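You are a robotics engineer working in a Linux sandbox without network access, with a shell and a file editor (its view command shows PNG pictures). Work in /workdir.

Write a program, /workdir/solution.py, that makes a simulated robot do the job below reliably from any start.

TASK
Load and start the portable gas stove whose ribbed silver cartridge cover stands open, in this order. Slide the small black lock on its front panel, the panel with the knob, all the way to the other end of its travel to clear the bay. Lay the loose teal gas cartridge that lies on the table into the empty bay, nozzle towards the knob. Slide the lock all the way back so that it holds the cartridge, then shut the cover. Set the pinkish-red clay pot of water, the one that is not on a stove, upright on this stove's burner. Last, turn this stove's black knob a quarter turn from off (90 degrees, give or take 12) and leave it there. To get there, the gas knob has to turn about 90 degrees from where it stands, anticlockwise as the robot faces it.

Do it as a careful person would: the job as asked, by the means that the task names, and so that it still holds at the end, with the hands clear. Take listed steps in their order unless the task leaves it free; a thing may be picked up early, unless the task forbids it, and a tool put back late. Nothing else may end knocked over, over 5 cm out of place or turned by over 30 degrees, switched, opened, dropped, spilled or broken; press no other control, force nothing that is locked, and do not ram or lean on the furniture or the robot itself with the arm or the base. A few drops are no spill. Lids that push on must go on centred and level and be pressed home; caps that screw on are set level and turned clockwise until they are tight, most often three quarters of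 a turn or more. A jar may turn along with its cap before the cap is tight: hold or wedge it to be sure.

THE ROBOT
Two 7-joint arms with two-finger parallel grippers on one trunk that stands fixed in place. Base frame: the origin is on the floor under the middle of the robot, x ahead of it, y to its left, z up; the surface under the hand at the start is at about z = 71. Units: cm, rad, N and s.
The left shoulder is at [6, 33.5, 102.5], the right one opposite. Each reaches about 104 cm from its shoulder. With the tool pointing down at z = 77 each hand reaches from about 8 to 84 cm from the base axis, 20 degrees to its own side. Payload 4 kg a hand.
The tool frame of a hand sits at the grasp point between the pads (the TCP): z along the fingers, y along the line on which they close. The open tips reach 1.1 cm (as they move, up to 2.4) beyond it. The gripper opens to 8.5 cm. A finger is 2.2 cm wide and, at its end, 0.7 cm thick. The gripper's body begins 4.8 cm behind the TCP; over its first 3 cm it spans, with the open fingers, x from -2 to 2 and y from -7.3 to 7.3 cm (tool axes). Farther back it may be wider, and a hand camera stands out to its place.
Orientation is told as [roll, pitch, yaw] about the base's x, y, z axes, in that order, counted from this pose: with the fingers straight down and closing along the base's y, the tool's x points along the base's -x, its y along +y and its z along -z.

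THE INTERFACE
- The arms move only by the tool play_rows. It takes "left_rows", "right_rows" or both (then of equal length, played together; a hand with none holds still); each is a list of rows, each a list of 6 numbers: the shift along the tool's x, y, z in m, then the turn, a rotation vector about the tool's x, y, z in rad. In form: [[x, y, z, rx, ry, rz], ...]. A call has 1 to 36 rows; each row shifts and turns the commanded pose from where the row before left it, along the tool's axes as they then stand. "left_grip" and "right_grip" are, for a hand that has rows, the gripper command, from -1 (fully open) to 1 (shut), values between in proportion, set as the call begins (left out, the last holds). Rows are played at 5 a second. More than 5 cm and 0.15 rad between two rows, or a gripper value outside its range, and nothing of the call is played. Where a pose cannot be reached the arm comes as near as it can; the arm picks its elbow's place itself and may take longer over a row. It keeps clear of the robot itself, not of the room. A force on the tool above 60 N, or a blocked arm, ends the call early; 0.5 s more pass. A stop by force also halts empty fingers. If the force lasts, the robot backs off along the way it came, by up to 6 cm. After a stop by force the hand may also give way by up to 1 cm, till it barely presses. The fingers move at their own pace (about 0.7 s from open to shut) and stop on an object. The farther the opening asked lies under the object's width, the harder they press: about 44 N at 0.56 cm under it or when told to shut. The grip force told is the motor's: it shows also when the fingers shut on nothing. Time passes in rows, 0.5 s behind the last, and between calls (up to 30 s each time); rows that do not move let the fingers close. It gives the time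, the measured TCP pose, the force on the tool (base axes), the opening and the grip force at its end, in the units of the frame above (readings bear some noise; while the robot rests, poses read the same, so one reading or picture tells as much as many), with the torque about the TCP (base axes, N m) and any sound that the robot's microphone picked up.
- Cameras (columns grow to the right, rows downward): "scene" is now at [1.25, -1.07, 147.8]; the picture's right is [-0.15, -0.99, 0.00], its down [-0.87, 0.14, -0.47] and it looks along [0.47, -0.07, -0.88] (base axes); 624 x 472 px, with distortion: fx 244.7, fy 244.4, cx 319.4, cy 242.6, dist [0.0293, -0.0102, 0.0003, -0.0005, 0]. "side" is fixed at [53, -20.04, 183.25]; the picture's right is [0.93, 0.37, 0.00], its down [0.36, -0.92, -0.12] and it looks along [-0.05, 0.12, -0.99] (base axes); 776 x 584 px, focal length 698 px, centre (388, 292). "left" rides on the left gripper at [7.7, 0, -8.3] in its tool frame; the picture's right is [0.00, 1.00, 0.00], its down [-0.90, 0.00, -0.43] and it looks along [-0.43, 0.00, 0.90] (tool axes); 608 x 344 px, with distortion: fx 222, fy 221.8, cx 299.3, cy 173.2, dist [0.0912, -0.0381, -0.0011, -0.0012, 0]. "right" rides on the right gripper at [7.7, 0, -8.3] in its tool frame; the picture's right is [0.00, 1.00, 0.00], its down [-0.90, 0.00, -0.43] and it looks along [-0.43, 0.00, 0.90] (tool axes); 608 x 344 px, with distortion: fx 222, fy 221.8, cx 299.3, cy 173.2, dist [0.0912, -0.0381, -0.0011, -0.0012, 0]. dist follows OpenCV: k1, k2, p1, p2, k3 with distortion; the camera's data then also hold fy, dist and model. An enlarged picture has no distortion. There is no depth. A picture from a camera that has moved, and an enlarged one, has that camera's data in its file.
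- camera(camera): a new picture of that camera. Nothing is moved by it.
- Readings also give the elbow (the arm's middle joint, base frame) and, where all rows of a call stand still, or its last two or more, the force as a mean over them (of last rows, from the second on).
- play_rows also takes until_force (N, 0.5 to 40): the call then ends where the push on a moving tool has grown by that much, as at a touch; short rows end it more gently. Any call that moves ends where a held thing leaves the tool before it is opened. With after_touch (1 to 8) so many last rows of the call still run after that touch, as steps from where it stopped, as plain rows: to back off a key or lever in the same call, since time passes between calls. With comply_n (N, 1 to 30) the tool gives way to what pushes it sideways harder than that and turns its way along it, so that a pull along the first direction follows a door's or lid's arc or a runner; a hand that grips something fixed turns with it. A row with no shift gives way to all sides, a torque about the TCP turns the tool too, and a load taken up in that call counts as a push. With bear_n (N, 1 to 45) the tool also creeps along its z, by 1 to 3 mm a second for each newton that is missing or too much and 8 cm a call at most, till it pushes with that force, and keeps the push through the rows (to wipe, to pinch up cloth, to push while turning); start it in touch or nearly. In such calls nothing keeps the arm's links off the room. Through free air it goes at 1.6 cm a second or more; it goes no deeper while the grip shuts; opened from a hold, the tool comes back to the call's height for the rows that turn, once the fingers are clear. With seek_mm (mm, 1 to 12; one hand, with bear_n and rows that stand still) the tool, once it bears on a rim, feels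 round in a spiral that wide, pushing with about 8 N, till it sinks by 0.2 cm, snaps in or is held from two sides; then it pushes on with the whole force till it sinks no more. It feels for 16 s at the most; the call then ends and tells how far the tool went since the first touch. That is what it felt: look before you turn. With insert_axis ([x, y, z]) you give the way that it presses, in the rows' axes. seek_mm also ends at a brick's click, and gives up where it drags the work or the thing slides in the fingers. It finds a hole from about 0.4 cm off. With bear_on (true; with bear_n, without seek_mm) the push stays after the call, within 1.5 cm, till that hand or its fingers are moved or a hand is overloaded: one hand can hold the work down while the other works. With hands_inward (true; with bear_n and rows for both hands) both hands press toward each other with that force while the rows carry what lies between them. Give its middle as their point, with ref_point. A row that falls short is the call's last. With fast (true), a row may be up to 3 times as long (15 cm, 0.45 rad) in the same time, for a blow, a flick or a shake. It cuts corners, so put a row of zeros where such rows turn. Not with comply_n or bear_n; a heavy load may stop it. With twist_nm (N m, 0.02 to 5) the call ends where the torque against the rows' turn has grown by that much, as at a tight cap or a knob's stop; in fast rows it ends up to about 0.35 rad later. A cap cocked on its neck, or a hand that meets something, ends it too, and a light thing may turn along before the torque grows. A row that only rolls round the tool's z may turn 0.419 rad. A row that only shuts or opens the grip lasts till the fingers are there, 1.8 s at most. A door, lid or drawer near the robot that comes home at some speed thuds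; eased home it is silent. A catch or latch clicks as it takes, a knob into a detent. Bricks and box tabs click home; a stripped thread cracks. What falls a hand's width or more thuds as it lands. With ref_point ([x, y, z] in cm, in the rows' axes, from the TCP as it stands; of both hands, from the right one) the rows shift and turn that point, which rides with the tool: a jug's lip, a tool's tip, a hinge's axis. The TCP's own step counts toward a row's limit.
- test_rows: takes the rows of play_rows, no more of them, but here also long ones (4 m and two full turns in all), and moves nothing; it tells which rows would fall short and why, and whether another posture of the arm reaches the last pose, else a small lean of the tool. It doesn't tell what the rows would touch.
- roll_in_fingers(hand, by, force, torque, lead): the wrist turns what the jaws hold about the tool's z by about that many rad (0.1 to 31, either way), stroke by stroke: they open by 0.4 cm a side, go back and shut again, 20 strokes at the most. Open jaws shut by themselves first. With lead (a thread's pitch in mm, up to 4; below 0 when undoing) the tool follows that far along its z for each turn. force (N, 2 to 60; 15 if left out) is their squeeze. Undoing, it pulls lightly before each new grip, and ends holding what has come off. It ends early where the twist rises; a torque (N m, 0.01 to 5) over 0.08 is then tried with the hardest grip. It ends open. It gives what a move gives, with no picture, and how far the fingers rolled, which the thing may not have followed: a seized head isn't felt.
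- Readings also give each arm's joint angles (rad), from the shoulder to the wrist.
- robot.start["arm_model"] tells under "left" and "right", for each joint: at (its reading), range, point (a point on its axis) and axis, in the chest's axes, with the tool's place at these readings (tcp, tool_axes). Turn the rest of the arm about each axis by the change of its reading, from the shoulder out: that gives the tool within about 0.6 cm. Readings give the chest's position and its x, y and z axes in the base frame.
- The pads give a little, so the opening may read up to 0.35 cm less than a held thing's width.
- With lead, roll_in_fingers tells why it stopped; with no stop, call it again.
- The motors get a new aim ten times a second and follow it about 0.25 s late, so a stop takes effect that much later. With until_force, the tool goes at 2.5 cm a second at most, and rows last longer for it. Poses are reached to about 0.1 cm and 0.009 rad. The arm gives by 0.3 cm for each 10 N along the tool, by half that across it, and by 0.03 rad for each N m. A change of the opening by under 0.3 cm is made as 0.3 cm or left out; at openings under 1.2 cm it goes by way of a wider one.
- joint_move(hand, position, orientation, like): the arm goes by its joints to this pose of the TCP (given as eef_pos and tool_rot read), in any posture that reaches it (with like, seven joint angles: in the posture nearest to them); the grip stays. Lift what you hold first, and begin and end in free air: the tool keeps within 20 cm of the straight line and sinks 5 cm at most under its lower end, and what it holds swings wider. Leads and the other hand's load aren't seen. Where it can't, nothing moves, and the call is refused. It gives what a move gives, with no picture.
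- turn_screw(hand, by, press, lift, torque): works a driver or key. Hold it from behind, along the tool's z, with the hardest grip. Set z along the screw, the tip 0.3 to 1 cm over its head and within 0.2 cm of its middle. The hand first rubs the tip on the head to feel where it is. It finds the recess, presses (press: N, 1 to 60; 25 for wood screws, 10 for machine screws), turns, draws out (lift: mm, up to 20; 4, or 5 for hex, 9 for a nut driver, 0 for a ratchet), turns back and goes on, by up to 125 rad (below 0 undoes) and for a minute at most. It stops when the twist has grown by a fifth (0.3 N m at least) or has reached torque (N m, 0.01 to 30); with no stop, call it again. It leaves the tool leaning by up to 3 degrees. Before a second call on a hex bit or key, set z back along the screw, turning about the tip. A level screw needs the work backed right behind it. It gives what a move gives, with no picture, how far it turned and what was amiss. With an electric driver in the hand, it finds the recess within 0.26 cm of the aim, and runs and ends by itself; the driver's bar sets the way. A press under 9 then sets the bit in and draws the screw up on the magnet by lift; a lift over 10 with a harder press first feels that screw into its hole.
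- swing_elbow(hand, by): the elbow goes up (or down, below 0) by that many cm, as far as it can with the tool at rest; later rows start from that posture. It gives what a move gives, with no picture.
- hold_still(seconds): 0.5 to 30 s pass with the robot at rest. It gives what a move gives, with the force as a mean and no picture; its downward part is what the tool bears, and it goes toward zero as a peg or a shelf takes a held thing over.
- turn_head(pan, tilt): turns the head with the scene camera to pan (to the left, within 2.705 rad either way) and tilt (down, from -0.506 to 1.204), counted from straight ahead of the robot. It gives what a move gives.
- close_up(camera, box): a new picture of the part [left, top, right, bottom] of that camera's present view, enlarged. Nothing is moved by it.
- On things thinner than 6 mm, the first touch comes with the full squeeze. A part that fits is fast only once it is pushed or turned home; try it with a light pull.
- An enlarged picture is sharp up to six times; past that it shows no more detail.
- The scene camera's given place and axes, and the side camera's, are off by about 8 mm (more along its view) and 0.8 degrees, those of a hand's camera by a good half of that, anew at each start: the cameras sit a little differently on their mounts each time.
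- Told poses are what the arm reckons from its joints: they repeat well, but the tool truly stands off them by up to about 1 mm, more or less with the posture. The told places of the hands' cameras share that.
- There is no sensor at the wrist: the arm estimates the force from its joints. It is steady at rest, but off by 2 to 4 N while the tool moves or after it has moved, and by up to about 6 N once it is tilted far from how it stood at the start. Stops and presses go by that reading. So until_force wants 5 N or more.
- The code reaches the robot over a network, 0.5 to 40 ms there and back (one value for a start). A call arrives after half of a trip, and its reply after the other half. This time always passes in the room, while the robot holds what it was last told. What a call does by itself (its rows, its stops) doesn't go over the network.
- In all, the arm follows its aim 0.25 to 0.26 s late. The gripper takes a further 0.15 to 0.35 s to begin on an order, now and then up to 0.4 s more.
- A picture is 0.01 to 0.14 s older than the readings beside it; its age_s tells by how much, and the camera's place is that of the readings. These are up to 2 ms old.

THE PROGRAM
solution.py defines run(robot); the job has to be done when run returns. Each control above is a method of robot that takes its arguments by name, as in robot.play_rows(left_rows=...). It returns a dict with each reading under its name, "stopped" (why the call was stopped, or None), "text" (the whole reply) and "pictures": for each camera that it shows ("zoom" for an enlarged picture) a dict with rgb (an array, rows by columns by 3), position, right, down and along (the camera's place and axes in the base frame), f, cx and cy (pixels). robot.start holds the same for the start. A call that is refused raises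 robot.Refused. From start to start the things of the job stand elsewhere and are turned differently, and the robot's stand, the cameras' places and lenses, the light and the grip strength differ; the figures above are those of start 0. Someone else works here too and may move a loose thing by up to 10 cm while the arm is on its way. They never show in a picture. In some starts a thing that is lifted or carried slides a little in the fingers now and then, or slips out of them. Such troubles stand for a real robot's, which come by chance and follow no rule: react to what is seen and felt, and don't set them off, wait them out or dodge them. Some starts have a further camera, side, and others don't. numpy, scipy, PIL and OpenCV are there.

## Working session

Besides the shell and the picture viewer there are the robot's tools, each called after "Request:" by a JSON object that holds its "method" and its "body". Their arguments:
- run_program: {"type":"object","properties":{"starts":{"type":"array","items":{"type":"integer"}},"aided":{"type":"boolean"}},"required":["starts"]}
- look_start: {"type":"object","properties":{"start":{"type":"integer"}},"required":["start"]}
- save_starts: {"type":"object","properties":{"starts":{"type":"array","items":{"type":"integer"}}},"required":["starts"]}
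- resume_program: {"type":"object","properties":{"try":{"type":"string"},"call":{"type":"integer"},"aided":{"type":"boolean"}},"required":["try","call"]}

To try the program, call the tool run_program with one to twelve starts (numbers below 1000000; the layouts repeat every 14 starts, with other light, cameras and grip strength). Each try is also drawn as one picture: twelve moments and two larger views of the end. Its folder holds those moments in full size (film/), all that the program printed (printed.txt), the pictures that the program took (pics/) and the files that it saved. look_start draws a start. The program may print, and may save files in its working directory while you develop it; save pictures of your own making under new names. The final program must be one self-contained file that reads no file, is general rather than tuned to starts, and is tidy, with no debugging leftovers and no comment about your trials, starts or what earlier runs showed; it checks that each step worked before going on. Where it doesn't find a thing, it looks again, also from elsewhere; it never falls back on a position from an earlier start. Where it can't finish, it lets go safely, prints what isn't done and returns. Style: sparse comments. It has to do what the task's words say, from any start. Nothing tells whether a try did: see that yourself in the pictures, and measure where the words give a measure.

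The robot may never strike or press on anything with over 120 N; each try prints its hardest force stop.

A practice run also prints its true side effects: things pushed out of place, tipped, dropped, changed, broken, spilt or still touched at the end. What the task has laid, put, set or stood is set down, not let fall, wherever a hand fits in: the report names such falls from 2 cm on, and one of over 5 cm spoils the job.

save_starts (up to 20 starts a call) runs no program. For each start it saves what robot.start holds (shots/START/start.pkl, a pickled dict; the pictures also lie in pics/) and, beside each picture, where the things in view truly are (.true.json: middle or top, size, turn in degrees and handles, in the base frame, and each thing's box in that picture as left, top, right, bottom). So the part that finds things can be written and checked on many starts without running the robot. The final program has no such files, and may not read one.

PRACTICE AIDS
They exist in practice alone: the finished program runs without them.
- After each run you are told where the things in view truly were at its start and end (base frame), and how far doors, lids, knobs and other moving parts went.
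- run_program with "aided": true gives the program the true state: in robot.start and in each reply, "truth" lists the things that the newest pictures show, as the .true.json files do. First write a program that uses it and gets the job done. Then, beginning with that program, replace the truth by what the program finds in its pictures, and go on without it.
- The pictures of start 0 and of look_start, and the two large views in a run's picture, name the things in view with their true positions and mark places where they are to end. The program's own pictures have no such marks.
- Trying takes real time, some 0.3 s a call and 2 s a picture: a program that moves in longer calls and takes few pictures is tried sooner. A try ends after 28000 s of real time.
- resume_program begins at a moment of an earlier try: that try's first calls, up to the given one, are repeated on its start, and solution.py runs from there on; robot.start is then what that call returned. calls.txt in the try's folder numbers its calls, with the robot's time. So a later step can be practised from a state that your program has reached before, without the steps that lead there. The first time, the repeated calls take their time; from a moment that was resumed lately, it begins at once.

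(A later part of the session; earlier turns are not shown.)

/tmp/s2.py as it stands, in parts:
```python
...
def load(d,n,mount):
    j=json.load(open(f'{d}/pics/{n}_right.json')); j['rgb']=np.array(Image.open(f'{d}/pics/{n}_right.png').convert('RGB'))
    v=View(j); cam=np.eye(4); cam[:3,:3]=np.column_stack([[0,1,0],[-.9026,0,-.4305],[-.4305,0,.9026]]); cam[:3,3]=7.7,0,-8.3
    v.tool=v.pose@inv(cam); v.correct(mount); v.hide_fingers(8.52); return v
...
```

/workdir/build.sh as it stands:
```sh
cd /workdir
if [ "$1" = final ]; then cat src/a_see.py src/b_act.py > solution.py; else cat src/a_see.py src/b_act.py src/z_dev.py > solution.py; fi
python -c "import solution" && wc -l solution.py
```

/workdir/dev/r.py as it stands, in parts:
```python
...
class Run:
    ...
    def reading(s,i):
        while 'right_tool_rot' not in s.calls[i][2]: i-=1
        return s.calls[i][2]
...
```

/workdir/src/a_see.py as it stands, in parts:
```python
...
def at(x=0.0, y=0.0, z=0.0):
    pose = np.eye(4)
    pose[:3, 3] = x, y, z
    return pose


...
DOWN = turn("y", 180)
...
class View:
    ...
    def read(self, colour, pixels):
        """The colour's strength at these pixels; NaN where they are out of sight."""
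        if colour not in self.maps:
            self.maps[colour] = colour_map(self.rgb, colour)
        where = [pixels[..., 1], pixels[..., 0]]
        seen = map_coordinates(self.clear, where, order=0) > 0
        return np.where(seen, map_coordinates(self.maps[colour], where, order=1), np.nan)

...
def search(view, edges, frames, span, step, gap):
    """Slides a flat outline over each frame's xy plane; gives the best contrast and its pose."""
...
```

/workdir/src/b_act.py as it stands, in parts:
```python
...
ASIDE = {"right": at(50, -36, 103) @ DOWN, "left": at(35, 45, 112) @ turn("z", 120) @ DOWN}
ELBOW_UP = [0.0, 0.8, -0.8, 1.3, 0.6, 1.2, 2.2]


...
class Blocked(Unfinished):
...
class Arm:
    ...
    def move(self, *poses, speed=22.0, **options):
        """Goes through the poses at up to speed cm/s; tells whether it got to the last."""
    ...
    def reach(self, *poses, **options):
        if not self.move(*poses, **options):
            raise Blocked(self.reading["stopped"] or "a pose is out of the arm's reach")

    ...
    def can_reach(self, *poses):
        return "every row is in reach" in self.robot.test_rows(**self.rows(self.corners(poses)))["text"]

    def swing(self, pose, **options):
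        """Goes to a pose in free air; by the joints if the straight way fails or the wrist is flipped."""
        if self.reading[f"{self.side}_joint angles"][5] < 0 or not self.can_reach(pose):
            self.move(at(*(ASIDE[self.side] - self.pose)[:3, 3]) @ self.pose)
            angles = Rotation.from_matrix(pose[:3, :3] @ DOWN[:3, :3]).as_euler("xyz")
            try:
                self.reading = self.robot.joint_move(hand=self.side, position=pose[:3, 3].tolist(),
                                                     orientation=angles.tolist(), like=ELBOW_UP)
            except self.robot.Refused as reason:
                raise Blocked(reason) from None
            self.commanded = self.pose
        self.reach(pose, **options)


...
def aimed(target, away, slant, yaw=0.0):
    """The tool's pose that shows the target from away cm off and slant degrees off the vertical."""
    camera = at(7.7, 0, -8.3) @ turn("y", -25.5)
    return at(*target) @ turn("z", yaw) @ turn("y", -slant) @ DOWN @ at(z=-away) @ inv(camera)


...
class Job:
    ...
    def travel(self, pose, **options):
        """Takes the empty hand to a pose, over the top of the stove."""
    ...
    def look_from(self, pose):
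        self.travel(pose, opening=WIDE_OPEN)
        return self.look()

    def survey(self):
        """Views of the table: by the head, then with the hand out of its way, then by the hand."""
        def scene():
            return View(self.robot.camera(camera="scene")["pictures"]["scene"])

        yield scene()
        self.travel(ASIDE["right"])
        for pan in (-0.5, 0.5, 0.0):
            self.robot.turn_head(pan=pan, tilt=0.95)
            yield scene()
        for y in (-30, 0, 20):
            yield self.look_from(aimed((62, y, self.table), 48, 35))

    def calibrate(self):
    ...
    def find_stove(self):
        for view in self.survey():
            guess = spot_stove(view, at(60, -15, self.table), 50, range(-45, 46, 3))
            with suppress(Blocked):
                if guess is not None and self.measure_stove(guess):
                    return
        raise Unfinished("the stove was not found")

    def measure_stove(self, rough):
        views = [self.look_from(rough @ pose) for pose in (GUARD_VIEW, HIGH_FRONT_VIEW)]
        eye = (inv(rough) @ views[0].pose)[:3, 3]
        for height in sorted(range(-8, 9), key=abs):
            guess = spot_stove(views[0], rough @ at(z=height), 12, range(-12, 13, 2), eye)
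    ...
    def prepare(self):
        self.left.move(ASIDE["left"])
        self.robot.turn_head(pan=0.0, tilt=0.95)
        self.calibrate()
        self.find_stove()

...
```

```bash
cd /workdir; python - <<'E'
import pickle,glob,numpy as np,os
np.set_printoptions(precision=2,suppress=True,linewidth=200)
for s in [613, 614, 615, 616, 617, 618, 619, 620, 621, 622, 623, 624, 601, 602, 603, 608]:
    d=pickle.load(open(f'shots/{s}/start.pkl','rb'))
    print(s,np.array(d['left_eef_pos']),np.array(d['left_joint angles']),np.array(d['left_elbow']),'|',np.array(d['right_joint angles']))
print([ (j['range']) for j in d['arm_model']['left']['joints']] if 'joints' in d['arm_model']['left'] else d['arm_model']['left'])
for f in sorted(glob.glob('runs/06[2356]*/calls.pkl'))[:30]:
    c=pickle.load(open(f,'rb'))
    L=[r for n,k,r in c if n=='play_rows' and 'left_rows' in k]
    print(f[5:17],np.array(c[0][2]['left_joint angles']),'->',np.array(L[0]['left_joint angles']),np.array(L[0]['left_elbow']),'end',np.array(L[-1]['left_joint angles']),np.array(L[-1]['left_elbow']))
E
cat exp.sh
```

```text
613 [48.36 24.8  98.85] [-0.26  0.42 -0.64  1.61  0.27  1.2   2.7 ] [ 22.09  37.92 141.1 ] | [-0.51  0.53 -1.17  1.41  0.48  1.51  2.5 ]
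614 [ 51.55  17.17 101.92] [-0.16  0.57 -0.85  1.36  0.42  1.4   2.46] [ 28.    37.21 138.1 ] | [-0.43  0.58 -1.1   1.5   0.53  1.38  2.43]
615 [ 51.13  27.77 105.6 ] [-0.39  0.46 -0.81  1.37  0.33  1.44  2.73] [ 22.72  40.7  140.3 ] | [-0.29  0.52 -0.91  1.43  0.41  1.39  2.52]
616 [ 47.52  26.34 102.75] [-0.52  0.47 -1.04  1.55  0.41  1.35  2.58] [ 21.69  43.1  140.19] | [-0.2   0.3  -0.81  1.52  0.22  1.41  2.51]
617 [ 51.14  35.68 109.03] [ 0.52  0.41  0.92  1.33 -0.33  1.55 -2.78] [ 21.5   25.11 140.79] | [ 0.27  0.38 -0.41  1.31  0.15  1.49  2.47]
618 [ 50.12  20.95 101.  ] [-0.28  0.53 -0.88  1.47  0.41  1.33  2.51] [ 25.7   39.39 139.09] | [-0.12  0.58 -0.78  1.41  0.41  1.32  2.46]
619 [ 46.6   28.06 101.03] [-0.67  0.56 -1.24  1.63  0.54  1.35  2.49] [ 22.41  47.12 138.6 ] | [-0.04  0.54 -0.7   1.28  0.34  1.44  2.51]
620 [ 49.19  23.14 100.08] [-0.28  0.46 -0.76  1.54  0.33  1.26  2.61] [ 23.49  38.81 140.3 ] | [-0.12  0.31 -0.76  1.44  0.21  1.48  2.51]
621 [ 51.24  18.12 103.14] [-0.09  0.5  -0.67  1.36  0.3   1.39  2.57] [ 25.6   35.41 139.6 ] | [-0.47  0.52 -1.08  1.5   0.46  1.4   2.51]
622 [ 51.76  35.43 101.86] [ 0.52  0.47  0.89  1.5  -0.36  1.35 -2.75] [ 23.21  24.11 139.8 ] | [-0.18  0.3  -0.79  1.47  0.21  1.46  2.52]
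623 [ 48.29  24.83 101.6 ] [-0.14  0.36 -0.46  1.56  0.16  1.26  2.8 ] [ 20.28  35.58 142.  ] | [-0.41  0.6  -1.07  1.54  0.54  1.31  2.42]
624 [ 51.    18.75 102.25] [-0.14  0.51 -0.73  1.4   0.34  1.36  2.55] [ 25.79  36.5  139.49] | [-0.67  0.59 -1.31  1.61  0.58  1.4   2.44]
601 [ 50.13  21.15 105.82] [-0.12  0.42 -0.59  1.36  0.23  1.43  2.68] [ 22.61  35.7  141.09] | [-0.47  0.56 -1.18  1.4   0.51  1.51  2.46]
602 [ 43.21  15.77 107.78] [-0.07  0.31 -0.69  1.46  0.2   1.44  2.52] [ 18.29  34.51 142.71] | [-0.44  0.56 -1.07  1.53  0.5   1.34  2.46]
603 [ 46.29  28.51 108.81] [-0.68  0.47 -1.24  1.44  0.44  1.54  2.6 ] [ 19.71  45.3  140.39] | [ 0.05  0.59 -0.61  1.34  0.34  1.32  2.48]
608 [ 49.85  28.89 104.43] [-0.56  0.52 -1.07  1.45  0.46  1.44  2.63] [ 22.88  44.61 139.3 ] | [-0.16  0.3  -0.79  1.46  0.21  1.47  2.52]
{'at': [-0.5613, 0.52063, -1.06675, 1.44862, 0.45483, 1.43623, 2.63318], 'range': [[-3.05433, 3.05433], [-2.19911, 2.19911], [-3.05433, 3.05433], [0.03491, 2.53073], [-3.05433, 3.05433], [-2.04204, 2.04204], [-3.05433, 3.05433]], 'point': [[6.0, 33.0, -12.84], [5.71, 33.45, 0.0], [14.23, 39.56, 18.25], [22.84, 44.62, 36.78], [40.65, 34.05, 34.29], [49.81, 28.92, 32.89], [49.82, 28.9, 16.14]], 'axis': [[0.0, 0.0, -1.0], [-0.5323, 0.8465, 0.0], [0.421, 0.2648, 0.8675], [0.386, 0.8132, -0.4355], [0.866, -0.4822, -0.1327], [0.4865, 0.8737, -0.0001], [0.0012, -0.0008, -1.0]], 'slides': [False, False, False, False, False, False, False], 'tcp': [49.84, 28.88, 1.94], 'tool_axes': [[-1.0, -0.0003, -0.0012], [-0.0003, 1.0, -0.0008], [0.0012, -0.0008, -1.0]]}
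062_start211 [-0.59  0.69 -1.34  1.6   0.68  1.41  2.31] -> [-1.43  0.05 -1.08  1.6   0.05  1.52  1.4 ] [  5.39  34.81 144.5 ] end [-1.65  0.13 -1.38  1.59  0.12  1.53  1.31] [  4.6   37.51 144.3 ]
062_start402 [-0.16  0.43 -0.62  1.47  0.26  1.32  2.66] -> [-0.55  0.   -0.15  1.62 -0.    1.52  1.45] [  5.79  33.49 144.61] end [-0.81  0.01 -0.41  1.61  0.01  1.51  1.44] [  5.79  33.6  144.6 ]
062_start403 [-0.47  0.62 -1.23  1.45  0.58  1.48  2.39] -> [-1.2   0.03 -0.82  1.6   0.02  1.52  1.43] [  5.51  33.9  144.61] end [-1.69  0.22 -1.54  1.59  0.22  1.54  1.19] [  3.8   41.3  143.71]
062_start405 [-0.07  0.25 -0.61  1.47  0.14  1.47  2.6 ] -> [-0.52  0.   -0.12  1.62 -0.    1.52  1.45] [  5.78  33.5  144.6 ] end [-0.72  0.01 -0.32  1.61  0.    1.52  1.45] [  5.91  33.7  144.61]
062_start407 [-0.66  0.5  -1.22  1.54  0.47  1.43  2.56] -> [-1.15  0.03 -0.76  1.6   0.02  1.52  1.43] [  5.71  34.   144.59] end [-1.49  0.04 -1.11  1.61  0.03  1.51  1.43] [  5.2   34.29 144.49]
062_start409 [-0.67  0.39 -1.11  1.49  0.35  1.47  2.69] -> [-1.03  0.01 -0.63  1.61  0.01  1.51  1.44] [  5.6   33.49 144.61] end [-1.59  0.07 -1.25  1.6   0.06  1.51  1.38] [  5.    35.32 144.51]
062_start410 [-0.54  0.4  -1.    1.45  0.33  1.48  2.68] -> [-0.92  0.02 -0.53  1.61  0.01  1.52  1.44] [  5.79  33.7  144.61] end [-1.46  0.06 -1.11  1.59  0.06  1.52  1.4 ] [  5.29  35.21 144.49]
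062_start411 [-0.    0.58 -0.68  1.33  0.36  1.35  2.47] -> [-0.57  0.   -0.17  1.62  0.    1.52  1.44] [  5.69  33.52 144.59] end [-0.79  0.01 -0.4   1.61  0.01  1.52  1.44] [  5.8   33.6  144.59]
063_start401 [-0.53  0.41 -1.01  1.46  0.35  1.47  2.67] -> [-0.93  0.02 -0.53  1.61  0.    1.52  1.44] [  5.69  33.6  144.59] end [-1.13  0.04 -0.74  1.6   0.01  1.52  1.44] [  5.79  34.3  144.51]
063_start402 [-0.16  0.43 -0.62  1.47  0.26  1.32  2.66] -> [-0.55  0.   -0.15  1.62 -0.    1.52  1.45] [  5.79  33.49 144.61] end [-0.79  0.01 -0.39  1.61 -0.    1.52  1.45] [  5.8   33.61 144.6 ]
063_start404 [ 2.45 -0.81  1.47  1.56  0.81  1.65  2.2 ] -> [ 1.31 -0.34  1.31  1.65  0.32  1.58  1.03] [  3.6   46.09 142.39] end [-0.16  0.    0.25  1.62 -0.01  1.52  1.46] [  6.09  33.6  144.61]
063_start405 [-0.07  0.25 -0.61  1.47  0.14  1.47  2.6 ] -> [-0.52  0.   -0.12  1.62 -0.    1.52  1.45] [  5.78  33.5  144.6 ] end [-0.71  0.01 -0.31  1.61  0.01  1.52  1.43] [  5.9  33.7 144.6]
063_start406 [ 0.06  0.27 -0.5   1.45  0.13  1.45  2.58] -> [-0.4   0.    0.    1.62  0.    1.52  1.45] [  5.82  33.5  144.59] end [-0.61  0.01 -0.21  1.62  0.01  1.52  1.43] [  5.69  33.51 144.61]
063_start408 [-0.    0.29 -0.59  1.47  0.16  1.43  2.55] -> [-0.47  0.01 -0.07  1.62 -0.    1.52  1.45] [  5.89  33.6  144.59] end [-0.68  0.02 -0.28  1.59  0.    1.53  1.44] [  6.2  33.9 144.5]
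063_start411 [-0.    0.58 -0.68  1.33  0.36  1.35  2.47] -> [-0.57  0.   -0.17  1.62 -0.    1.52  1.45] [  5.69  33.52 144.59] end [-0.84  0.01 -0.43  1.62 -0.    1.51  1.46] [  5.59  33.41 144.6 ]
063_start412 [-0.25  0.41 -0.73  1.38  0.27  1.45  2.67] -> [-0.65  0.01 -0.25  1.61  0.    1.52  1.44] [  5.8   33.59 144.6 ] end [-0.89  0.01 -0.5   1.61  0.    1.52  1.44] [  5.62  33.5  144.59]
065_start504 [-0.14  0.43 -0.61  1.42  0.25  1.37  2.67] -> [-0.54  0.   -0.14  1.62  0.    1.52  1.44] [  5.7   33.39 144.61] end [-0.74  0.01 -0.35  1.62  0.    1.52  1.44] [  5.59  33.49 144.61]
066_start521 [-0.21  0.37 -0.61  1.43  0.21  1.41  2.74] -> [-0.56  0.   -0.16  1.62  0.    1.52  1.45] [  5.69  33.41 144.58] end [-0.91  0.01 -0.52  1.61  0.01  1.52  1.44] [  5.71  33.6  144.6 ]
066_start522 [-0.58  0.55 -1.04  1.45  0.48  1.41  2.67] -> [-0.99  0.02 -0.6   1.6   0.01  1.52  1.44] [  5.8   33.82 144.57] end [-1.5   0.05 -1.13  1.61  0.04  1.51  1.42] [  5.2   34.58 144.5 ]
066_start523 [-0.14  0.43 -0.6   1.46  0.25  1.32  2.67] -> [-0.53  0.   -0.13  1.62 -0.    1.52  1.45] [  5.81  33.5  144.6 ] end [-0.82  0.01 -0.42  1.62  0.    1.51  1.45] [  5.7   33.48 144.61]
066_start524 [-0.65  0.6  -1.12  1.55  0.55  1.34  2.62] -> [-1.09  0.02 -0.7   1.61  0.02  1.52  1.43] [  5.6   33.71 144.6 ] end [-1.36  0.03 -0.99  1.61  0.03  1.51  1.41] [  5.4  34.  144.6]
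066_start525 [-0.08  0.31 -0.37  1.44  0.11  1.41  2.85] -> [-0.36 -0.    0.04  1.62 -0.    1.52  1.45] [  5.7   33.51 144.61] end [-0.62  0.01 -0.23  1.61 -0.    1.52  1.45] [  5.9   33.58 144.6 ]
066_start526 [ 0.23  0.37 -0.41  1.46  0.15  1.34  2.49] -> [-0.28 -0.01  0.11  1.63  0.01  1.52  1.44] [  5.71  33.5  144.59] end [-0.58  0.01 -0.18  1.61  0.01  1.52  1.44] [  5.8   33.52 144.58]
066_start527 [-0.12  0.43 -0.59  1.43  0.24  1.35  2.66] -> [-0.52  0.   -0.12  1.62  0.    1.52  1.45] [  5.8   33.49 144.61] end [-0.72  0.01 -0.32  1.61  0.    1.52  1.44] [  5.91  33.71 144.59]
066_start528 [-0.1   0.53 -0.69  1.4   0.34  1.33  2.53] -> [-0.6   0.   -0.2   1.62 -0.    1.52  1.45] [  5.71  33.5  144.6 ] end [-0.86  0.01 -0.46  1.61  0.01  1.51  1.44] [  5.7   33.61 144.59]
066_start529 [-0.15  0.29 -0.41  1.46  0.12  1.41  2.88] -> [-0.41 -0.   -0.01  1.62 -0.    1.52  1.45] [  5.7   33.5  144.63] end [-0.74  0.01 -0.33  1.61 -0.    1.52  1.45] [  5.8  33.6 144.6]
066_start530 [-0.36  0.56 -0.81  1.38  0.4   1.37  2.69] -> [-0.76  0.01 -0.36  1.61  0.    1.52  1.44] [  5.69  33.57 144.6 ] end [-0.76  0.01 -0.37  1.61  0.01  1.52  1.44] [  5.71  33.59 144.59]
066_start531 [-0.34  0.48 -0.88  1.5   0.38  1.34  2.57] -> [-0.8   0.01 -0.4   1.61  0.    1.52  1.44] [  5.8   33.59 144.61] end [-1.04  0.02 -0.65  1.6   0.01  1.52  1.44] [  5.68  33.9  144.58]
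066_start532 [-0.12  0.34 -0.39  1.57  0.13  1.26  2.84] -> [-0.38 -0.    0.02  1.62 -0.    1.52  1.45] [  5.7  33.5 144.6] end [-0.57  0.01 -0.16  1.62 -0.01  1.51  1.46] [  5.8   33.51 144.6 ]
# exp.sh file : experiment on top of the sources; file defines main(job, arm, robot)
cd /workdir; cat src/a_see.py src/b_act.py > solution.py
cat >> solution.py <<'P'
def run(robot):
    job=Job(robot); main(job,job.arm,robot)
def truth(robot,name):
    for c in ('scene','right','side'):
        try: t=robot._r.camera(camera=c)['truth']
        except Exception: continue
        o=[o for o in t if o['name']==name]
        if o: return o[0]
def tell(arm,tag=''):
    d=arm.reading; print(tag,d['clock'],d['right_eef_pos'],d['right_tool_rot'],'F',d['right_contact_force'],'M',d['right_moment'],'w',d['right_gripper_width'],d['right_joint angles'],(d['stopped'] or '')[:60])
P
cat $1 src/z_dev.py >> solution.py
```

Request:
{"method": "save_starts", "body": {"starts": [701,702,703,704,705,706,707,708,709,710,711,712,713,714,715,716,717,718,719,720]}}

```text
shots/701: start.pkl, pics/000_scene.true.json, pics/000_right.true.json, pics/000_left.true.json, pics/000_side.true.json
shots/702: start.pkl, pics/000_scene.true.json, pics/000_right.true.json, pics/000_left.true.json, pics/000_side.true.json
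shots/703: start.pkl, pics/000_scene.true.json, pics/000_right.true.json, pics/000_left.true.json, pics/000_side.true.json
shots/704: start.pkl, pics/000_scene.true.json, pics/000_right.true.json, pics/000_left.true.json, pics/000_side.true.json
shots/705: start.pkl, pics/000_scene.true.json, pics/000_right.true.json, pics/000_left.true.json, pics/000_side.true.json
shots/706: start.pkl, pics/000_scene.true.json, pics/000_right.true.json, pics/000_left.true.json, pics/000_side.true.json
shots/707: start.pkl, pics/000_scene.true.json, pics/000_right.true.json, pics/000_left.true.json, pics/000_side.true.json
shots/708: start.pkl, pics/000_scene.true.json, pics/000_right.true.json, pics/000_left.true.json, pics/000_side.true.json
shots/709: start.pkl, pics/000_scene.true.json, pics/000_right.true.json, pics/000_left.true.json, pics/000_side.true.json
shots/710: start.pkl, pics/000_scene.true.json, pics/000_right.true.json, pics/000_left.true.json, pics/000_side.true.json
shots/711: start.pkl, pics/000_scene.true.json, pics/000_right.true.json, pics/000_left.true.json, pics/000_side.true.json
shots/712: start.pkl, pics/000_scene.true.json, pics/000_right.true.json, pics/000_left.true.json, pics/000_side.true.json
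shots/713: start.pkl, pics/000_scene.true.json, pics/000_right.true.json, pics/000_left.true.json, pics/000_side.true.json
shots/714: start.pkl, pics/000_scene.true.json, pics/000_right.true.json, pics/000_left.true.json, pics/000_side.true.json
shots/715: start.pkl, pics/000_scene.true.json, pics/000_right.true.json, pics/000_left.true.json, pics/000_side.true.json
shots/716: start.pkl, pics/000_scene.true.json, pics/000_right.true.json, pics/000_left.true.json, pics/000_side.true.json
shots/717: start.pkl, pics/000_scene.true.json, pics/000_right.true.json, pics/000_left.true.json, pics/000_side.true.json
shots/718: start.pkl, pics/000_scene.true.json, pics/000_right.true.json, pics/000_left.true.json, pics/000_side.true.json
shots/719: start.pkl, pics/000_scene.true.json, pics/000_right.true.json, pics/000_left.true.json, pics/000_side.true.json
shots/720: start.pkl, pics/000_scene.true.json, pics/000_right.true.json, pics/000_left.true.json, pics/000_side.true.json
```

Request:
{"method": "save_starts", "body": {"starts": [721,722,723,724,725,726,727,728,729,730,731,732,733,734,735,736,737,738,739,740]}}

```text
shots/721: start.pkl, pics/000_scene.true.json, pics/000_right.true.json, pics/000_left.true.json, pics/000_side.true.json
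shots/722: start.pkl, pics/000_scene.true.json, pics/000_right.true.json, pics/000_left.true.json, pics/000_side.true.json
shots/723: start.pkl, pics/000_scene.true.json, pics/000_right.true.json, pics/000_left.true.json, pics/000_side.true.json
shots/724: start.pkl, pics/000_scene.true.json, pics/000_right.true.json, pics/000_left.true.json, pics/000_side.true.json
shots/725: start.pkl, pics/000_scene.true.json, pics/000_right.true.json, pics/000_left.true.json, pics/000_side.true.json
shots/726: start.pkl, pics/000_scene.true.json, pics/000_right.true.json, pics/000_left.true.json, pics/000_side.true.json
shots/727: start.pkl, pics/000_scene.true.json, pics/000_right.true.json, pics/000_left.true.json, pics/000_side.true.json
shots/728: start.pkl, pics/000_scene.true.json, pics/000_right.true.json, pics/000_left.true.json, pics/000_side.true.json
shots/729: start.pkl, pics/000_scene.true.json, pics/000_right.true.json, pics/000_left.true.json, pics/000_side.true.json
shots/730: start.pkl, pics/000_scene.true.json, pics/000_right.true.json, pics/000_left.true.json, pics/000_side.true.json
shots/731: start.pkl, pics/000_scene.true.json, pics/000_right.true.json, pics/000_left.true.json, pics/000_side.true.json
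shots/732: start.pkl, pics/000_scene.true.json, pics/000_right.true.json, pics/000_left.true.json, pics/000_side.true.json
shots/733: start.pkl, pics/000_scene.true.json, pics/000_right.true.json, pics/000_left.true.json, pics/000_side.true.json
shots/734: start.pkl, pics/000_scene.true.json, pics/000_right.true.json, pics/000_left.true.json, pics/000_side.true.json
shots/735: start.pkl, pics/000_scene.true.json, pics/000_right.true.json, pics/000_left.true.json, pics/000_side.true.json
shots/736: start.pkl, pics/000_scene.true.json, pics/000_right.true.json, pics/000_left.true.json, pics/000_side.true.json
shots/737: start.pkl, pics/000_scene.true.json, pics/000_right.true.json, pics/000_left.true.json, pics/000_side.true.json
shots/738: start.pkl, pics/000_scene.true.json, pics/000_right.true.json, pics/000_left.true.json, pics/000_side.true.json
shots/739: start.pkl, pics/000_scene.true.json, pics/000_right.true.json, pics/000_left.true.json, pics/000_side.true.json
shots/740: start.pkl, pics/000_scene.true.json, pics/000_right.true.json, pics/000_left.true.json, pics/000_side.true.json
```

Request:
{"method": "save_starts", "body": {"starts": [741,742,743,744,745,746,747,748,749,750,751,752,753,754,755,756,757,758,759,760]}}

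```text
shots/741: start.pkl, pics/000_scene.true.json, pics/000_right.true.json, pics/000_left.true.json, pics/000_side.true.json
shots/742: start.pkl, pics/000_scene.true.json, pics/000_right.true.json, pics/000_left.true.json, pics/000_side.true.json
shots/743: start.pkl, pics/000_scene.true.json, pics/000_right.true.json, pics/000_left.true.json, pics/000_side.true.json
shots/744: start.pkl, pics/000_scene.true.json, pics/000_right.true.json, pics/000_left.true.json, pics/000_side.true.json
shots/745: start.pkl, pics/000_scene.true.json, pics/000_right.true.json, pics/000_left.true.json, pics/000_side.true.json
shots/746: start.pkl, pics/000_scene.true.json, pics/000_right.true.json, pics/000_left.true.json, pics/000_side.true.json
shots/747: start.pkl, pics/000_scene.true.json, pics/000_right.true.json, pics/000_left.true.json, pics/000_side.true.json
shots/748: start.pkl, pics/000_scene.true.json, pics/000_right.true.json, pics/000_left.true.json, pics/000_side.true.json
shots/749: start.pkl, pics/000_scene.true.json, pics/000_right.true.json, pics/000_left.true.json, pics/000_side.true.json
shots/750: start.pkl, pics/000_scene.true.json, pics/000_right.true.json, pics/000_left.true.json, pics/000_side.true.json
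shots/751: start.pkl, pics/000_scene.true.json, pics/000_right.true.json, pics/000_left.true.json, pics/000_side.true.json
shots/752: start.pkl, pics/000_scene.true.json, pics/000_right.true.json, pics/000_left.true.json, pics/000_side.true.json
shots/753: start.pkl, pics/000_scene.true.json, pics/000_right.true.json, pics/000_left.true.json, pics/000_side.true.json
shots/754: start.pkl, pics/000_scene.true.json, pics/000_right.true.json, pics/000_left.true.json, pics/000_side.true.json
shots/755: start.pkl, pics/000_scene.true.json, pics/000_right.true.json, pics/000_left.true.json, pics/000_side.true.json
shots/756: start.pkl, pics/000_scene.true.json, pics/000_right.true.json, pics/000_left.true.json, pics/000_side.true.json
shots/757: start.pkl, pics/000_scene.true.json, pics/000_right.true.json, pics/000_left.true.json, pics/000_side.true.json
shots/758: start.pkl, pics/000_scene.true.json, pics/000_right.true.json, pics/000_left.true.json, pics/000_side.true.json
shots/759: start.pkl, pics/000_scene.true.json, pics/000_right.true.json, pics/000_left.true.json, pics/000_side.true.json
shots/760: start.pkl, pics/000_scene.true.json, pics/000_right.true.json, pics/000_left.true.json, pics/000_side.true.json
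```

```bash
cd /workdir; cat > dev/postures.py <<'E'
import pickle,glob,numpy as np,os,re
np.set_printoptions(precision=2,suppress=True,linewidth=200)
S={}
for f in glob.glob('shots/*/start.pkl'): S[int(f.split('/')[1])]=pickle.load(open(f,'rb'))
for f in sorted(glob.glob('runs/*/calls.pkl')):
    n=int(re.search(r'start(\d+)',f)[1])
    if n in S: continue
    try: d=pickle.load(open(f,'rb'))[0][2]
    except Exception: continue
    if d.get('clock')==0: S[n]=d
print(len(S))
for side in ('left','right'):
    Q=np.array([d[f'{side}_joint angles'] for d in S.values()]); P=np.array([d[f'{side}_eef_pos'] for d in S.values()]); R=np.array([d[f'{side}_tool_rot'] for d in S.values()])
    print(side,P.min(0),P.max(0),R.min(0),R.max(0)); m=np.median(Q,0)
    for (n,d),q in sorted(zip(S.items(),Q),key=lambda e:e[0][0]):
        if abs(q-m).max()>1.1: print('  ',n,np.array(d[f'{side}_eef_pos']),q,np.array(d[f'{side}_elbow']))
E
python dev/postures.py
```

```text
152
left [40.65 10.92 98.47] [ 55.85  36.35 109.27] [-0.   -0.   -0.01] [0.   0.   0.01]
   1 [ 53.03  33.42 100.48] [ 0.63  0.57  1.08  1.49 -0.51  1.39 -2.67] [ 25.3   19.91 137.51]
   101 [52.6  34.22 98.59] [ 0.5   0.5   0.83  1.54 -0.38  1.26 -2.77] [ 24.5   23.69 139.1 ]
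   104 [ 45.82  29.13 108.33] [ 2.33 -0.77  1.36  1.52  0.76  1.75  2.27] [ 26.51  53.2  133.22]
   404 [ 47.91  25.72 104.06] [ 2.45 -0.81  1.47  1.56  0.81  1.65  2.2 ] [ 29.7   51.21 132.1 ]
   617 [ 51.14  35.68 109.03] [ 0.52  0.41  0.92  1.33 -0.33  1.55 -2.78] [ 21.5   25.11 140.79]
   622 [ 51.76  35.43 101.86] [ 0.52  0.47  0.89  1.5  -0.36  1.35 -2.75] [ 23.21  24.11 139.8 ]
   703 [ 45.94  28.93 104.43] [ 2.33 -0.81  1.4   1.62  0.79  1.66  2.23] [ 27.3   54.01 132.08]
   718 [ 46.87  27.55 105.48] [ 2.38 -0.79  1.42  1.56  0.79  1.68  2.23] [ 28.09  52.49 132.5 ]
   757 [ 51.01  36.35 100.63] [ 0.51  0.46  0.89  1.55 -0.37  1.31 -2.71] [ 23.2  24.3 139.9]
right [ 40.56 -31.87  98.62] [ 55.2   -8.86 109.49] [-0.   -0.01 -0.01] [0. 0. 0.]
```

```bash
cd /workdir; cat > /tmp/e.py <<'E'
def main(job,arm,robot):
    like={'left':[-0.5,0.0,-0.1,1.6,0.0,1.5,1.45],'right':ELBOW_UP}
    for side in ('left','right'):
        pose=ASIDE[side]
        angles = Rotation.from_matrix(pose[:3, :3] @ DOWN[:3, :3]).as_euler("xyz")
        try:
            d=robot.joint_move(hand=side, position=pose[:3, 3].tolist(),orientation=angles.tolist(), like=like[side])
            print(side,d['clock'],d[side+'_eef_pos'],d[side+'_tool_rot'],d[side+'_joint angles'],d[side+'_elbow'],d['stopped'],d['text'].split('\n')[0][:200])
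        except robot.Refused as e: print(side,'refused',e)
E
sh exp.sh /tmp/e.py
python - <<'E'
import pickle,glob
for f in sorted(glob.glob('/workdir/runs/066*/calls.pkl'))[:5]:
    c=pickle.load(open(f,'rb')); print(c[4][0],c[4][2]['right_eef_pos'],c[4][2]['right_joint angles'],c[4][2]['right_elbow'])
E
```

```text
play_rows [49.95, -35.99, 103.07] [-0.469, 0.391, -0.585, 1.491, 0.218, 1.323, 3.009] [19.7, -40.72, 141.5]
play_rows [50.02, -36.0, 102.94] [-0.51, 0.408, -0.651, 1.487, 0.25, 1.33, 2.981] [20.0, -41.59, 141.21]
play_rows [49.94, -36.05, 103.02] [-0.754, 0.565, -1.14, 1.482, 0.515, 1.419, 2.74] [21.39, -48.79, 138.3]
play_rows [50.02, -35.99, 103.05] [-0.557, 0.426, -0.73, 1.484, 0.284, 1.34, 2.95] [20.1, -42.61, 141.01]
play_rows [50.02, -36.0, 103.03] [-0.771, 0.595, -1.197, 1.478, 0.553, 1.442, 2.704] [21.89, -49.8, 137.61]
```

Request:
{"method": "run_program", "body": {"starts": [617,757,404,703,613], "aided": true}}

```text
start 617: the program ran to its end; ended at 16 s after 2 calls; force stops 0; side effects: none; picture: runs/073_start617/film.png
truly, at the start (base frame, cm): cartridge lock middle [38.9, 11.1, 78.2], slid to 4.2 (shut 0.0, open 4.2); gas cartridge middle [47.8, -12.0, 74.2], turned -90.0 degrees; first stove cartridge bay top [46.1, 9.2, 72.9], turned -86.0 degrees; cartridge cover middle [46.8, 0.8, 77.3], turned to 100.0 degrees (shut 0.0, open 100.0); clay pot middle [84.1, -15.3, 74.5], turned 48.0 degrees; first stove burner top [43.7, 26.2, 80.9], turned -86.0 degrees; gas knob middle [31.0, 7.9, 76.1], turned to 0.0 degrees (shut 0.0, open 100.0); wind guard middle [43.7, 26.2, 80.9], turned -86.0 degrees; gas stove middle [44.0, 21.4, 76.0], turned -86.0 degrees; folded hand towel middle [41.1, 48.1, 72.2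], its own corners [[31.7, 53.3, 71.3], [31.6, 52.5, 71.9], [30.7, 51.6, 72.4], [32.3, 53.3, 73.0]], 27% lying open; wooden pestle middle [43.1, 72.2, 85.1], turned -100.0 degrees
truly, at the end (base frame, cm): cartridge lock middle [38.9, 11.1, 78.2], slid to 4.2 (shut 0.0, open 4.2); gas cartridge middle [47.8, -12.0, 74.2], turned -90.0 degrees; first stove cartridge bay top [46.1, 9.2, 72.9], turned -86.0 degrees; cartridge cover middle [46.8, 0.8, 77.3], turned to 100.0 degrees (shut 0.0, open 100.0); clay pot middle [84.1, -15.3, 74.5], turned 48.0 degrees; first stove burner top [43.7, 26.2, 80.9], turned -86.0 degrees; gas knob middle [31.0, 7.9, 76.1], turned to 0.0 degrees (shut 0.0, open 100.0); wind guard middle [43.7, 26.2, 80.9], turned -86.0 degrees; wooden pestle middle [43.1, 72.2, 85.1], turned -100.0 degrees; folded hand towel middle [41.1, 48.1, 72.2], its own corners [[31.7, 53.3, 71.3], [31.6, 52.5, 71.9], [30.7, 51.6, 72.4], [32.3, 53.3, 73.0]], 27% lying open; gas stove middle [44.0, 21.4, 76.0], turned -86.0 degrees
truly, parts that move: cartridge lock slides from 0 (shut) to 42 (open) mm: 42 at the start, 42 to 42 on the way, 42 at the end; cartridge cover turns from 0 (shut) to 100 (open) degrees: 100 at the start, 100 to 100 on the way, 100 at the end; gas knob turns from 0 (shut) to 100 (open) degrees: 0 at the start, 0 to 0 on the way, 0 at the end
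left 12.9 [35.01, 45.02, 111.96] [0.002, 0.003, 2.098] [-0.194, -0.005, 0.206, 1.627, -0.002, 1.52, 1.443] [5.81, 33.5, 144.61] None clock: 12.9
right 16.3 [50.01, -36.0, 102.98] [-0.002, 0.004, 0.004] [-0.817, 0.785, -1.508, 1.473, 0.782, 1.599, 2.505] [25.19, -55.1, 132.71] None clock: 16.3

start 757: the program ran to its end; ended at 16 s after 2 calls; force stops 0; side effects: none; picture: runs/073_start757/film.png
truly, at the start (base frame, cm): cartridge lock middle [38.9, 11.1, 78.2], slid to 4.2 (shut 0.0, open 4.2); gas cartridge middle [47.8, -12.0, 74.2], turned -90.0 degrees; first stove cartridge bay top [46.1, 9.2, 72.9], turned -86.0 degrees; cartridge cover middle [46.8, 0.8, 77.3], turned to 100.0 degrees (shut 0.0, open 100.0); clay pot middle [84.1, -15.3, 74.5], turned 48.0 degrees; first stove burner top [43.7, 26.2, 80.9], turned -86.0 degrees; gas knob middle [31.0, 7.9, 76.1], turned to 0.0 degrees (shut 0.0, open 100.0); wind guard middle [43.7, 26.2, 80.9], turned -86.0 degrees; gas stove middle [44.0, 21.4, 76.0], turned -86.0 degrees; folded hand towel middle [41.1, 48.1, 72.2], its own corners [[31.7, 53.3, 71.3], [31.6, 52.5, 71.9], [30.7, 51.6, 72.4], [32.3, 53.3, 73.0]], 27% lying open; wooden pestle middle [43.1, 72.2, 85.1], turned -100.0 degrees
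truly, at the end (base frame, cm): cartridge lock middle [38.9, 11.1, 78.2], slid to 4.2 (shut 0.0, open 4.2); gas cartridge middle [47.8, -12.0, 74.2], turned -90.0 degrees; first stove cartridge bay top [46.1, 9.2, 72.9], turned -86.0 degrees; cartridge cover middle [46.8, 0.8, 77.3], turned to 100.0 degrees (shut 0.0, open 100.0); clay pot middle [84.1, -15.3, 74.5], turned 48.0 degrees; first stove burner top [43.7, 26.2, 80.9], turned -86.0 degrees; gas knob middle [31.0, 7.9, 76.1], turned to 0.0 degrees (shut 0.0, open 100.0); wind guard middle [43.7, 26.2, 80.9], turned -86.0 degrees; wooden pestle middle [43.1, 72.2, 85.1], turned -100.0 degrees; folded hand towel middle [41.1, 48.1, 72.2], its own corners [[31.7, 53.3, 71.3], [31.6, 52.5, 71.9], [30.7, 51.6, 72.4], [32.3, 53.3, 73.0]], 27% lying open; gas stove middle [44.0, 21.4, 76.0], turned -86.0 degrees
truly, parts that move: cartridge lock slides from 0 (shut) to 42 (open) mm: 42 at the start, 42 to 42 on the way, 42 at the end; cartridge cover turns from 0 (shut) to 100 (open) degrees: 100 at the start, 100 to 100 on the way, 100 at the end; gas knob turns from 0 (shut) to 100 (open) degrees: 0 at the start, 0 to 0 on the way, 0 at the end
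left 12.7 [34.99, 45.0, 112.01] [0.004, 0.002, 2.1] [-0.295, 0.0, 0.105, 1.621, -0.003, 1.524, 1.443] [5.9, 33.49, 144.6] None clock: 12.7
right 15.8 [49.98, -36.0, 102.95] [0.0, 0.0, 0.002] [-0.822, 0.785, -1.513, 1.478, 0.784, 1.595, 2.501] [25.12, -55.2, 132.69] None clock: 15.8

start 404: the program ran to its end; ended at 10 s after 2 calls; force stops 0; side effects: none; picture: runs/073_start404/film.png
truly, at the start (base frame, cm): cartridge lock middle [43.9, 6.1, 78.2], slid to 4.2 (shut 0.0, open 4.2); gas cartridge middle [52.8, -17.0, 74.2], turned -90.0 degrees; first stove cartridge bay top [51.1, 4.2, 72.9], turned -86.0 degrees; cartridge cover middle [51.8, -4.2, 77.3], turned to 100.0 degrees (shut 0.0, open 100.0); clay pot middle [84.0, -25.3, 74.5], turned -117.0 degrees; first stove burner top [48.7, 21.2, 80.9], turned -86.0 degrees; gas knob middle [36.0, 2.9, 76.1], turned to 0.0 degrees (shut 0.0, open 100.0); wind guard middle [48.7, 21.2, 80.9], turned -86.0 degrees; gas stove middle [49.0, 16.4, 76.0], turned -86.0 degrees; folded hand towel middle [46.1, 43.1, 72.2], its own corners [[36.7, 48.3, 71.3], [36.6, 47.5, 71.9], [35.7, 46.6, 72.4], [37.3, 48.3, 73.0]], 27% lying open
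truly, at the end (base frame, cm): cartridge lock middle [43.9, 6.1, 78.2], slid to 4.2 (shut 0.0, open 4.2); gas cartridge middle [52.8, -17.0, 74.2], turned -90.0 degrees; first stove cartridge bay top [51.1, 4.2, 72.9], turned -86.0 degrees; cartridge cover middle [51.8, -4.2, 77.3], turned to 100.0 degrees (shut 0.0, open 100.0); clay pot middle [84.0, -25.3, 74.5], turned -117.0 degrees; first stove burner top [48.7, 21.2, 80.9], turned -86.0 degrees; gas knob middle [36.0, 2.9, 76.1], turned to 0.0 degrees (shut 0.0, open 100.0); wooden pestle middle [48.1, 67.2, 85.1], turned -100.0 degrees; folded hand towel middle [46.1, 43.1, 72.2], its own corners [[36.7, 48.3, 71.3], [36.6, 47.5, 71.9], [35.7, 46.6, 72.4], [37.3, 48.3, 73.0]], 27% lying open; wind guard middle [48.7, 21.2, 80.9], turned -86.0 degrees; wooden mortar middle [46.7, 70.4, 79.4], turned -50.0 degrees
truly, parts that move: cartridge lock slides from 0 (shut) to 42 (open) mm: 42 at the start, 42 to 42 on the way, 42 at the end; cartridge cover turns from 0 (shut) to 100 (open) degrees: 100 at the start, 100 to 100 on the way, 100 at the end; gas knob turns from 0 (shut) to 100 (open) degrees: 0 at the start, 0 to 0 on the way, 0 at the end
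left 8.2 [35.01, 45.04, 112.01] [-0.001, -0.003, 2.093] [-0.272, -0.003, 0.12, 1.625, 0.003, 1.518, 1.442] [5.8, 33.49, 144.59] None clock: 8.2
right 10.3 [50.0, -36.01, 102.97] [0.004, 0.0, 0.002] [-0.822, 0.785, -1.511, 1.477, 0.78, 1.595, 2.505] [25.09, -55.21, 132.7] None clock: 10.3

start 703: the program ran to its end; ended at 11 s after 2 calls; force stops 0; side effects: none; picture: runs/073_start703/film.png
truly, at the start (base frame, cm): cartridge lock middle [38.9, 11.1, 78.2], slid to 4.2 (shut 0.0, open 4.2); gas cartridge middle [47.9, -12.0, 74.2], turned -90.0 degrees; first stove cartridge bay top [46.1, 9.2, 72.9], turned -85.0 degrees; cartridge cover middle [46.8, 0.8, 77.3], turned to 100.0 degrees (shut 0.0, open 100.0); clay pot middle [80.1, -14.2, 74.5], turned -83.0 degrees; first stove burner top [43.7, 26.2, 80.9], turned -85.0 degrees; gas knob middle [31.0, 7.9, 76.1], turned to 0.0 degrees (shut 0.0, open 100.0); wind guard middle [43.7, 26.2, 80.9], turned -85.0 degrees; gas stove middle [44.0, 21.4, 76.0], turned -85.0 degrees; folded hand towel middle [41.1, 48.1, 72.2], its own corners [[31.7, 53.3, 71.3], [31.6, 52.5, 71.9], [30.7, 51.6, 72.4], [32.3, 53.4, 73.0]], 27% lying open
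truly, at the end (base frame, cm): cartridge lock middle [38.9, 11.1, 78.2], slid to 4.2 (shut 0.0, open 4.2); gas cartridge middle [47.9, -12.0, 74.2], turned -90.0 degrees; first stove cartridge bay top [46.1, 9.2, 72.9], turned -85.0 degrees; cartridge cover middle [46.8, 0.8, 77.3], turned to 100.0 degrees (shut 0.0, open 100.0); clay pot middle [80.1, -14.2, 74.5], turned -83.0 degrees; first stove burner top [43.7, 26.2, 80.9], turned -85.0 degrees; gas knob middle [31.0, 7.9, 76.1], turned to 0.0 degrees (shut 0.0, open 100.0); wind guard middle [43.7, 26.2, 80.9], turned -85.0 degrees; wooden pestle middle [43.1, 72.2, 85.1], turned -100.0 degrees; folded hand towel middle [41.1, 48.1, 72.2], its own corners [[31.7, 53.3, 71.3], [31.6, 52.5, 71.9], [30.7, 51.6, 72.4], [32.3, 53.4, 73.0]], 27% lying open; gas stove middle [44.0, 21.4, 76.0], turned -85.0 degrees
truly, parts that move: cartridge lock slides from 0 (shut) to 42 (open) mm: 42 at the start, 42 to 42 on the way, 42 at the end; cartridge cover turns from 0 (shut) to 100 (open) degrees: 100 at the start, 100 to 100 on the way, 100 at the end; gas knob turns from 0 (shut) to 100 (open) degrees: 0 at the start, 0 to 0 on the way, 0 at the end
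left 7.8 [34.98, 44.97, 112.0] [0.0, -0.003, 2.095] [-0.243, -0.005, 0.15, 1.627, 0.003, 1.52, 1.44] [5.82, 33.52, 144.6] None clock: 7.8
right 10.9 [49.98, -35.99, 103.02] [-0.002, -0.002, 0.0] [-0.82, 0.78, -1.508, 1.478, 0.78, 1.592, 2.501] [24.99, -55.09, 132.79] None clock: 10.9

start 613: the program ran to its end; ended at 6 s after 2 calls; force stops 0; side effects: none; picture: runs/073_start613/film.png
truly, at the start (base frame, cm): cartridge lock middle [43.9, 6.1, 78.2], slid to 4.2 (shut 0.0, open 4.2); gas cartridge middle [52.8, -17.0, 74.2], turned -90.0 degrees; first stove cartridge bay top [51.1, 4.2, 72.9], turned -86.0 degrees; cartridge cover middle [51.8, -4.2, 77.3], turned to 100.0 degrees (shut 0.0, open 100.0); clay pot middle [90.4, -13.7, 74.5], turned -80.0 degrees; first stove burner top [48.7, 21.2, 80.9], turned -86.0 degrees; gas knob middle [36.0, 2.9, 76.1], turned to 0.0 degrees (shut 0.0, open 100.0); wind guard middle [48.7, 21.2, 80.9], turned -86.0 degrees; gas stove middle [49.0, 16.4, 76.0], turned -86.0 degrees; folded hand towel middle [46.1, 43.1, 72.2], its own corners [[36.7, 48.3, 71.3], [36.6, 47.5, 71.9], [35.7, 46.6, 72.4], [37.3, 48.3, 73.0]], 27% lying open; wooden pestle middle [48.1, 67.2, 85.1], turned -100.0 degrees
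truly, at the end (base frame, cm): cartridge lock middle [43.9, 6.1, 78.2], slid to 4.2 (shut 0.0, open 4.2); gas cartridge middle [52.8, -17.0, 74.2], turned -90.0 degrees; first stove cartridge bay top [51.1, 4.2, 72.9], turned -86.0 degrees; cartridge cover middle [51.8, -4.2, 77.3], turned to 100.0 degrees (shut 0.0, open 100.0); clay pot middle [90.4, -13.7, 74.5], turned -80.0 degrees; first stove burner top [48.7, 21.2, 80.9], turned -86.0 degrees; gas knob middle [36.0, 2.9, 76.1], turned to 0.0 degrees (shut 0.0, open 100.0); wooden pestle middle [48.1, 67.2, 85.1], turned -100.0 degrees; folded hand towel middle [46.1, 43.1, 72.2], its own corners [[36.7, 48.3, 71.3], [36.6, 47.5, 71.9], [35.7, 46.6, 72.4], [37.3, 48.3, 73.0]], 27% lying open; wind guard middle [48.7, 21.2, 80.9], turned -86.0 degrees; wooden mortar middle [46.7, 70.4, 79.4], turned -50.0 degrees
truly, parts that move: cartridge lock slides from 0 (shut) to 42 (open) mm: 42 at the start, 42 to 42 on the way, 42 at the end; cartridge cover turns from 0 (shut) to 100 (open) degrees: 100 at the start, 100 to 100 on the way, 100 at the end; gas knob turns from 0 (shut) to 100 (open) degrees: 0 at the start, 0 to 0 on the way, 0 at the end
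left 4.4 [34.99, 45.02, 111.97] [0.004, 0.002, 2.093] [-0.562, 0.007, -0.164, 1.616, -0.002, 1.522, 1.449] [5.91, 33.61, 144.6] None clock: 4.4
right 6.0 [50.02, -36.08, 103.01] [0.005, 0.003, -0.002] [-0.824, 0.785, -1.508, 1.473, 0.777, 1.595, 2.506] [25.09, -55.3, 132.71] None clock: 6.0
```

```bash
cd /workdir; mkdir -p dev/v9; cp src/*.py dev/v9/; python - <<'E'
s=open('src/b_act.py').read()
def rep(old,new):
    global s
    assert s.count(old)==1,old
    s=s.replace(old,new)
rep('''ELBOW_UP = [0.0, 0.8, -0.8, 1.3, 0.6, 1.2, 2.2]
''','''POSTURES = {"right": [0.0, 0.8, -0.8, 1.3, 0.6, 1.2, 2.2], "left": [-0.5, 0.0, -0.1, 1.6, 0.0, 1.5, 1.45]}
''')
rep('''    def swing(self, pose, **options):
        """Goes to a pose in free air; by the joints if the straight way fails or the wrist is flipped."""
        if self.reading[f"{self.side}_joint angles"][5] < 0 or not self.can_reach(pose):
            self.move(at(*(ASIDE[self.side] - self.pose)[:3, 3]) @ self.pose)
            angles = Rotation.from_matrix(pose[:3, :3] @ DOWN[:3, :3]).as_euler("xyz")
            try:
                self.reading = self.robot.joint_move(hand=self.side, position=pose[:3, 3].tolist(),
                                                     orientation=angles.tolist(), like=ELBOW_UP)
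            except self.robot.Refused as reason:
                raise Blocked(reason) from None
            self.commanded = self.pose
        self.reach(pose, **options)
''','''    def by_joints(self, pose):
        """Goes to a pose and into the usual posture, however the joints stand now."""
        angles = Rotation.from_matrix(pose[:3, :3] @ DOWN[:3, :3]).as_euler("xyz")
        try:
            self.reading = self.robot.joint_move(hand=self.side, position=pose[:3, 3].tolist(),
                                                 orientation=angles.tolist(), like=POSTURES[self.side])
        except self.robot.Refused as reason:
            raise Blocked(reason) from None
        self.commanded = self.pose

    def park(self):
        for _ in range(2):
            with suppress(Blocked):
                self.by_joints(ASIDE[self.side])
                return
            self.move(ASIDE[self.side])

    def swing(self, pose, **options):
        """Goes to a pose in free air; by the joints if the straight way fails or the wrist is flipped."""
        if self.reading[f"{self.side}_joint angles"][5] < 0 or not self.can_reach(pose):
            self.move(at(*(ASIDE[self.side] - self.pose)[:3, 3]) @ self.pose)
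            self.by_joints(pose)
        self.reach(pose, **options)
''')
rep('''        self.travel(ASIDE["right"])
        for pan in (-0.5, 0.5, 0.0):
            self.robot.turn_head(pan=pan, tilt=0.95)
            yield scene()
        for y in (-30, 0, 20):
            yield self.look_from(aimed((62, y, self.table), 48, 35))
''','''        with suppress(Blocked):
            self.travel(ASIDE["right"])
        for pan in (-0.5, 0.5, 0.0):
            self.robot.turn_head(pan=pan, tilt=0.95)
            yield scene()
        for y in (-30, 0, 20):
            with suppress(Blocked):
                yield self.look_from(aimed((62, y, self.table), 48, 35))
''')
rep('''        self.left.move(ASIDE["left"])
        self.robot.turn_head(pan=0.0, tilt=0.95)
''','''        self.left.park()
        self.arm.park()
        self.robot.turn_head(pan=0.0, tilt=0.95)
''')
open('src/b_act.py','w').write(s)
E
grep -n ELBOW_UP src/*.py; sh build.sh
```

```text
1355 solution.py
```

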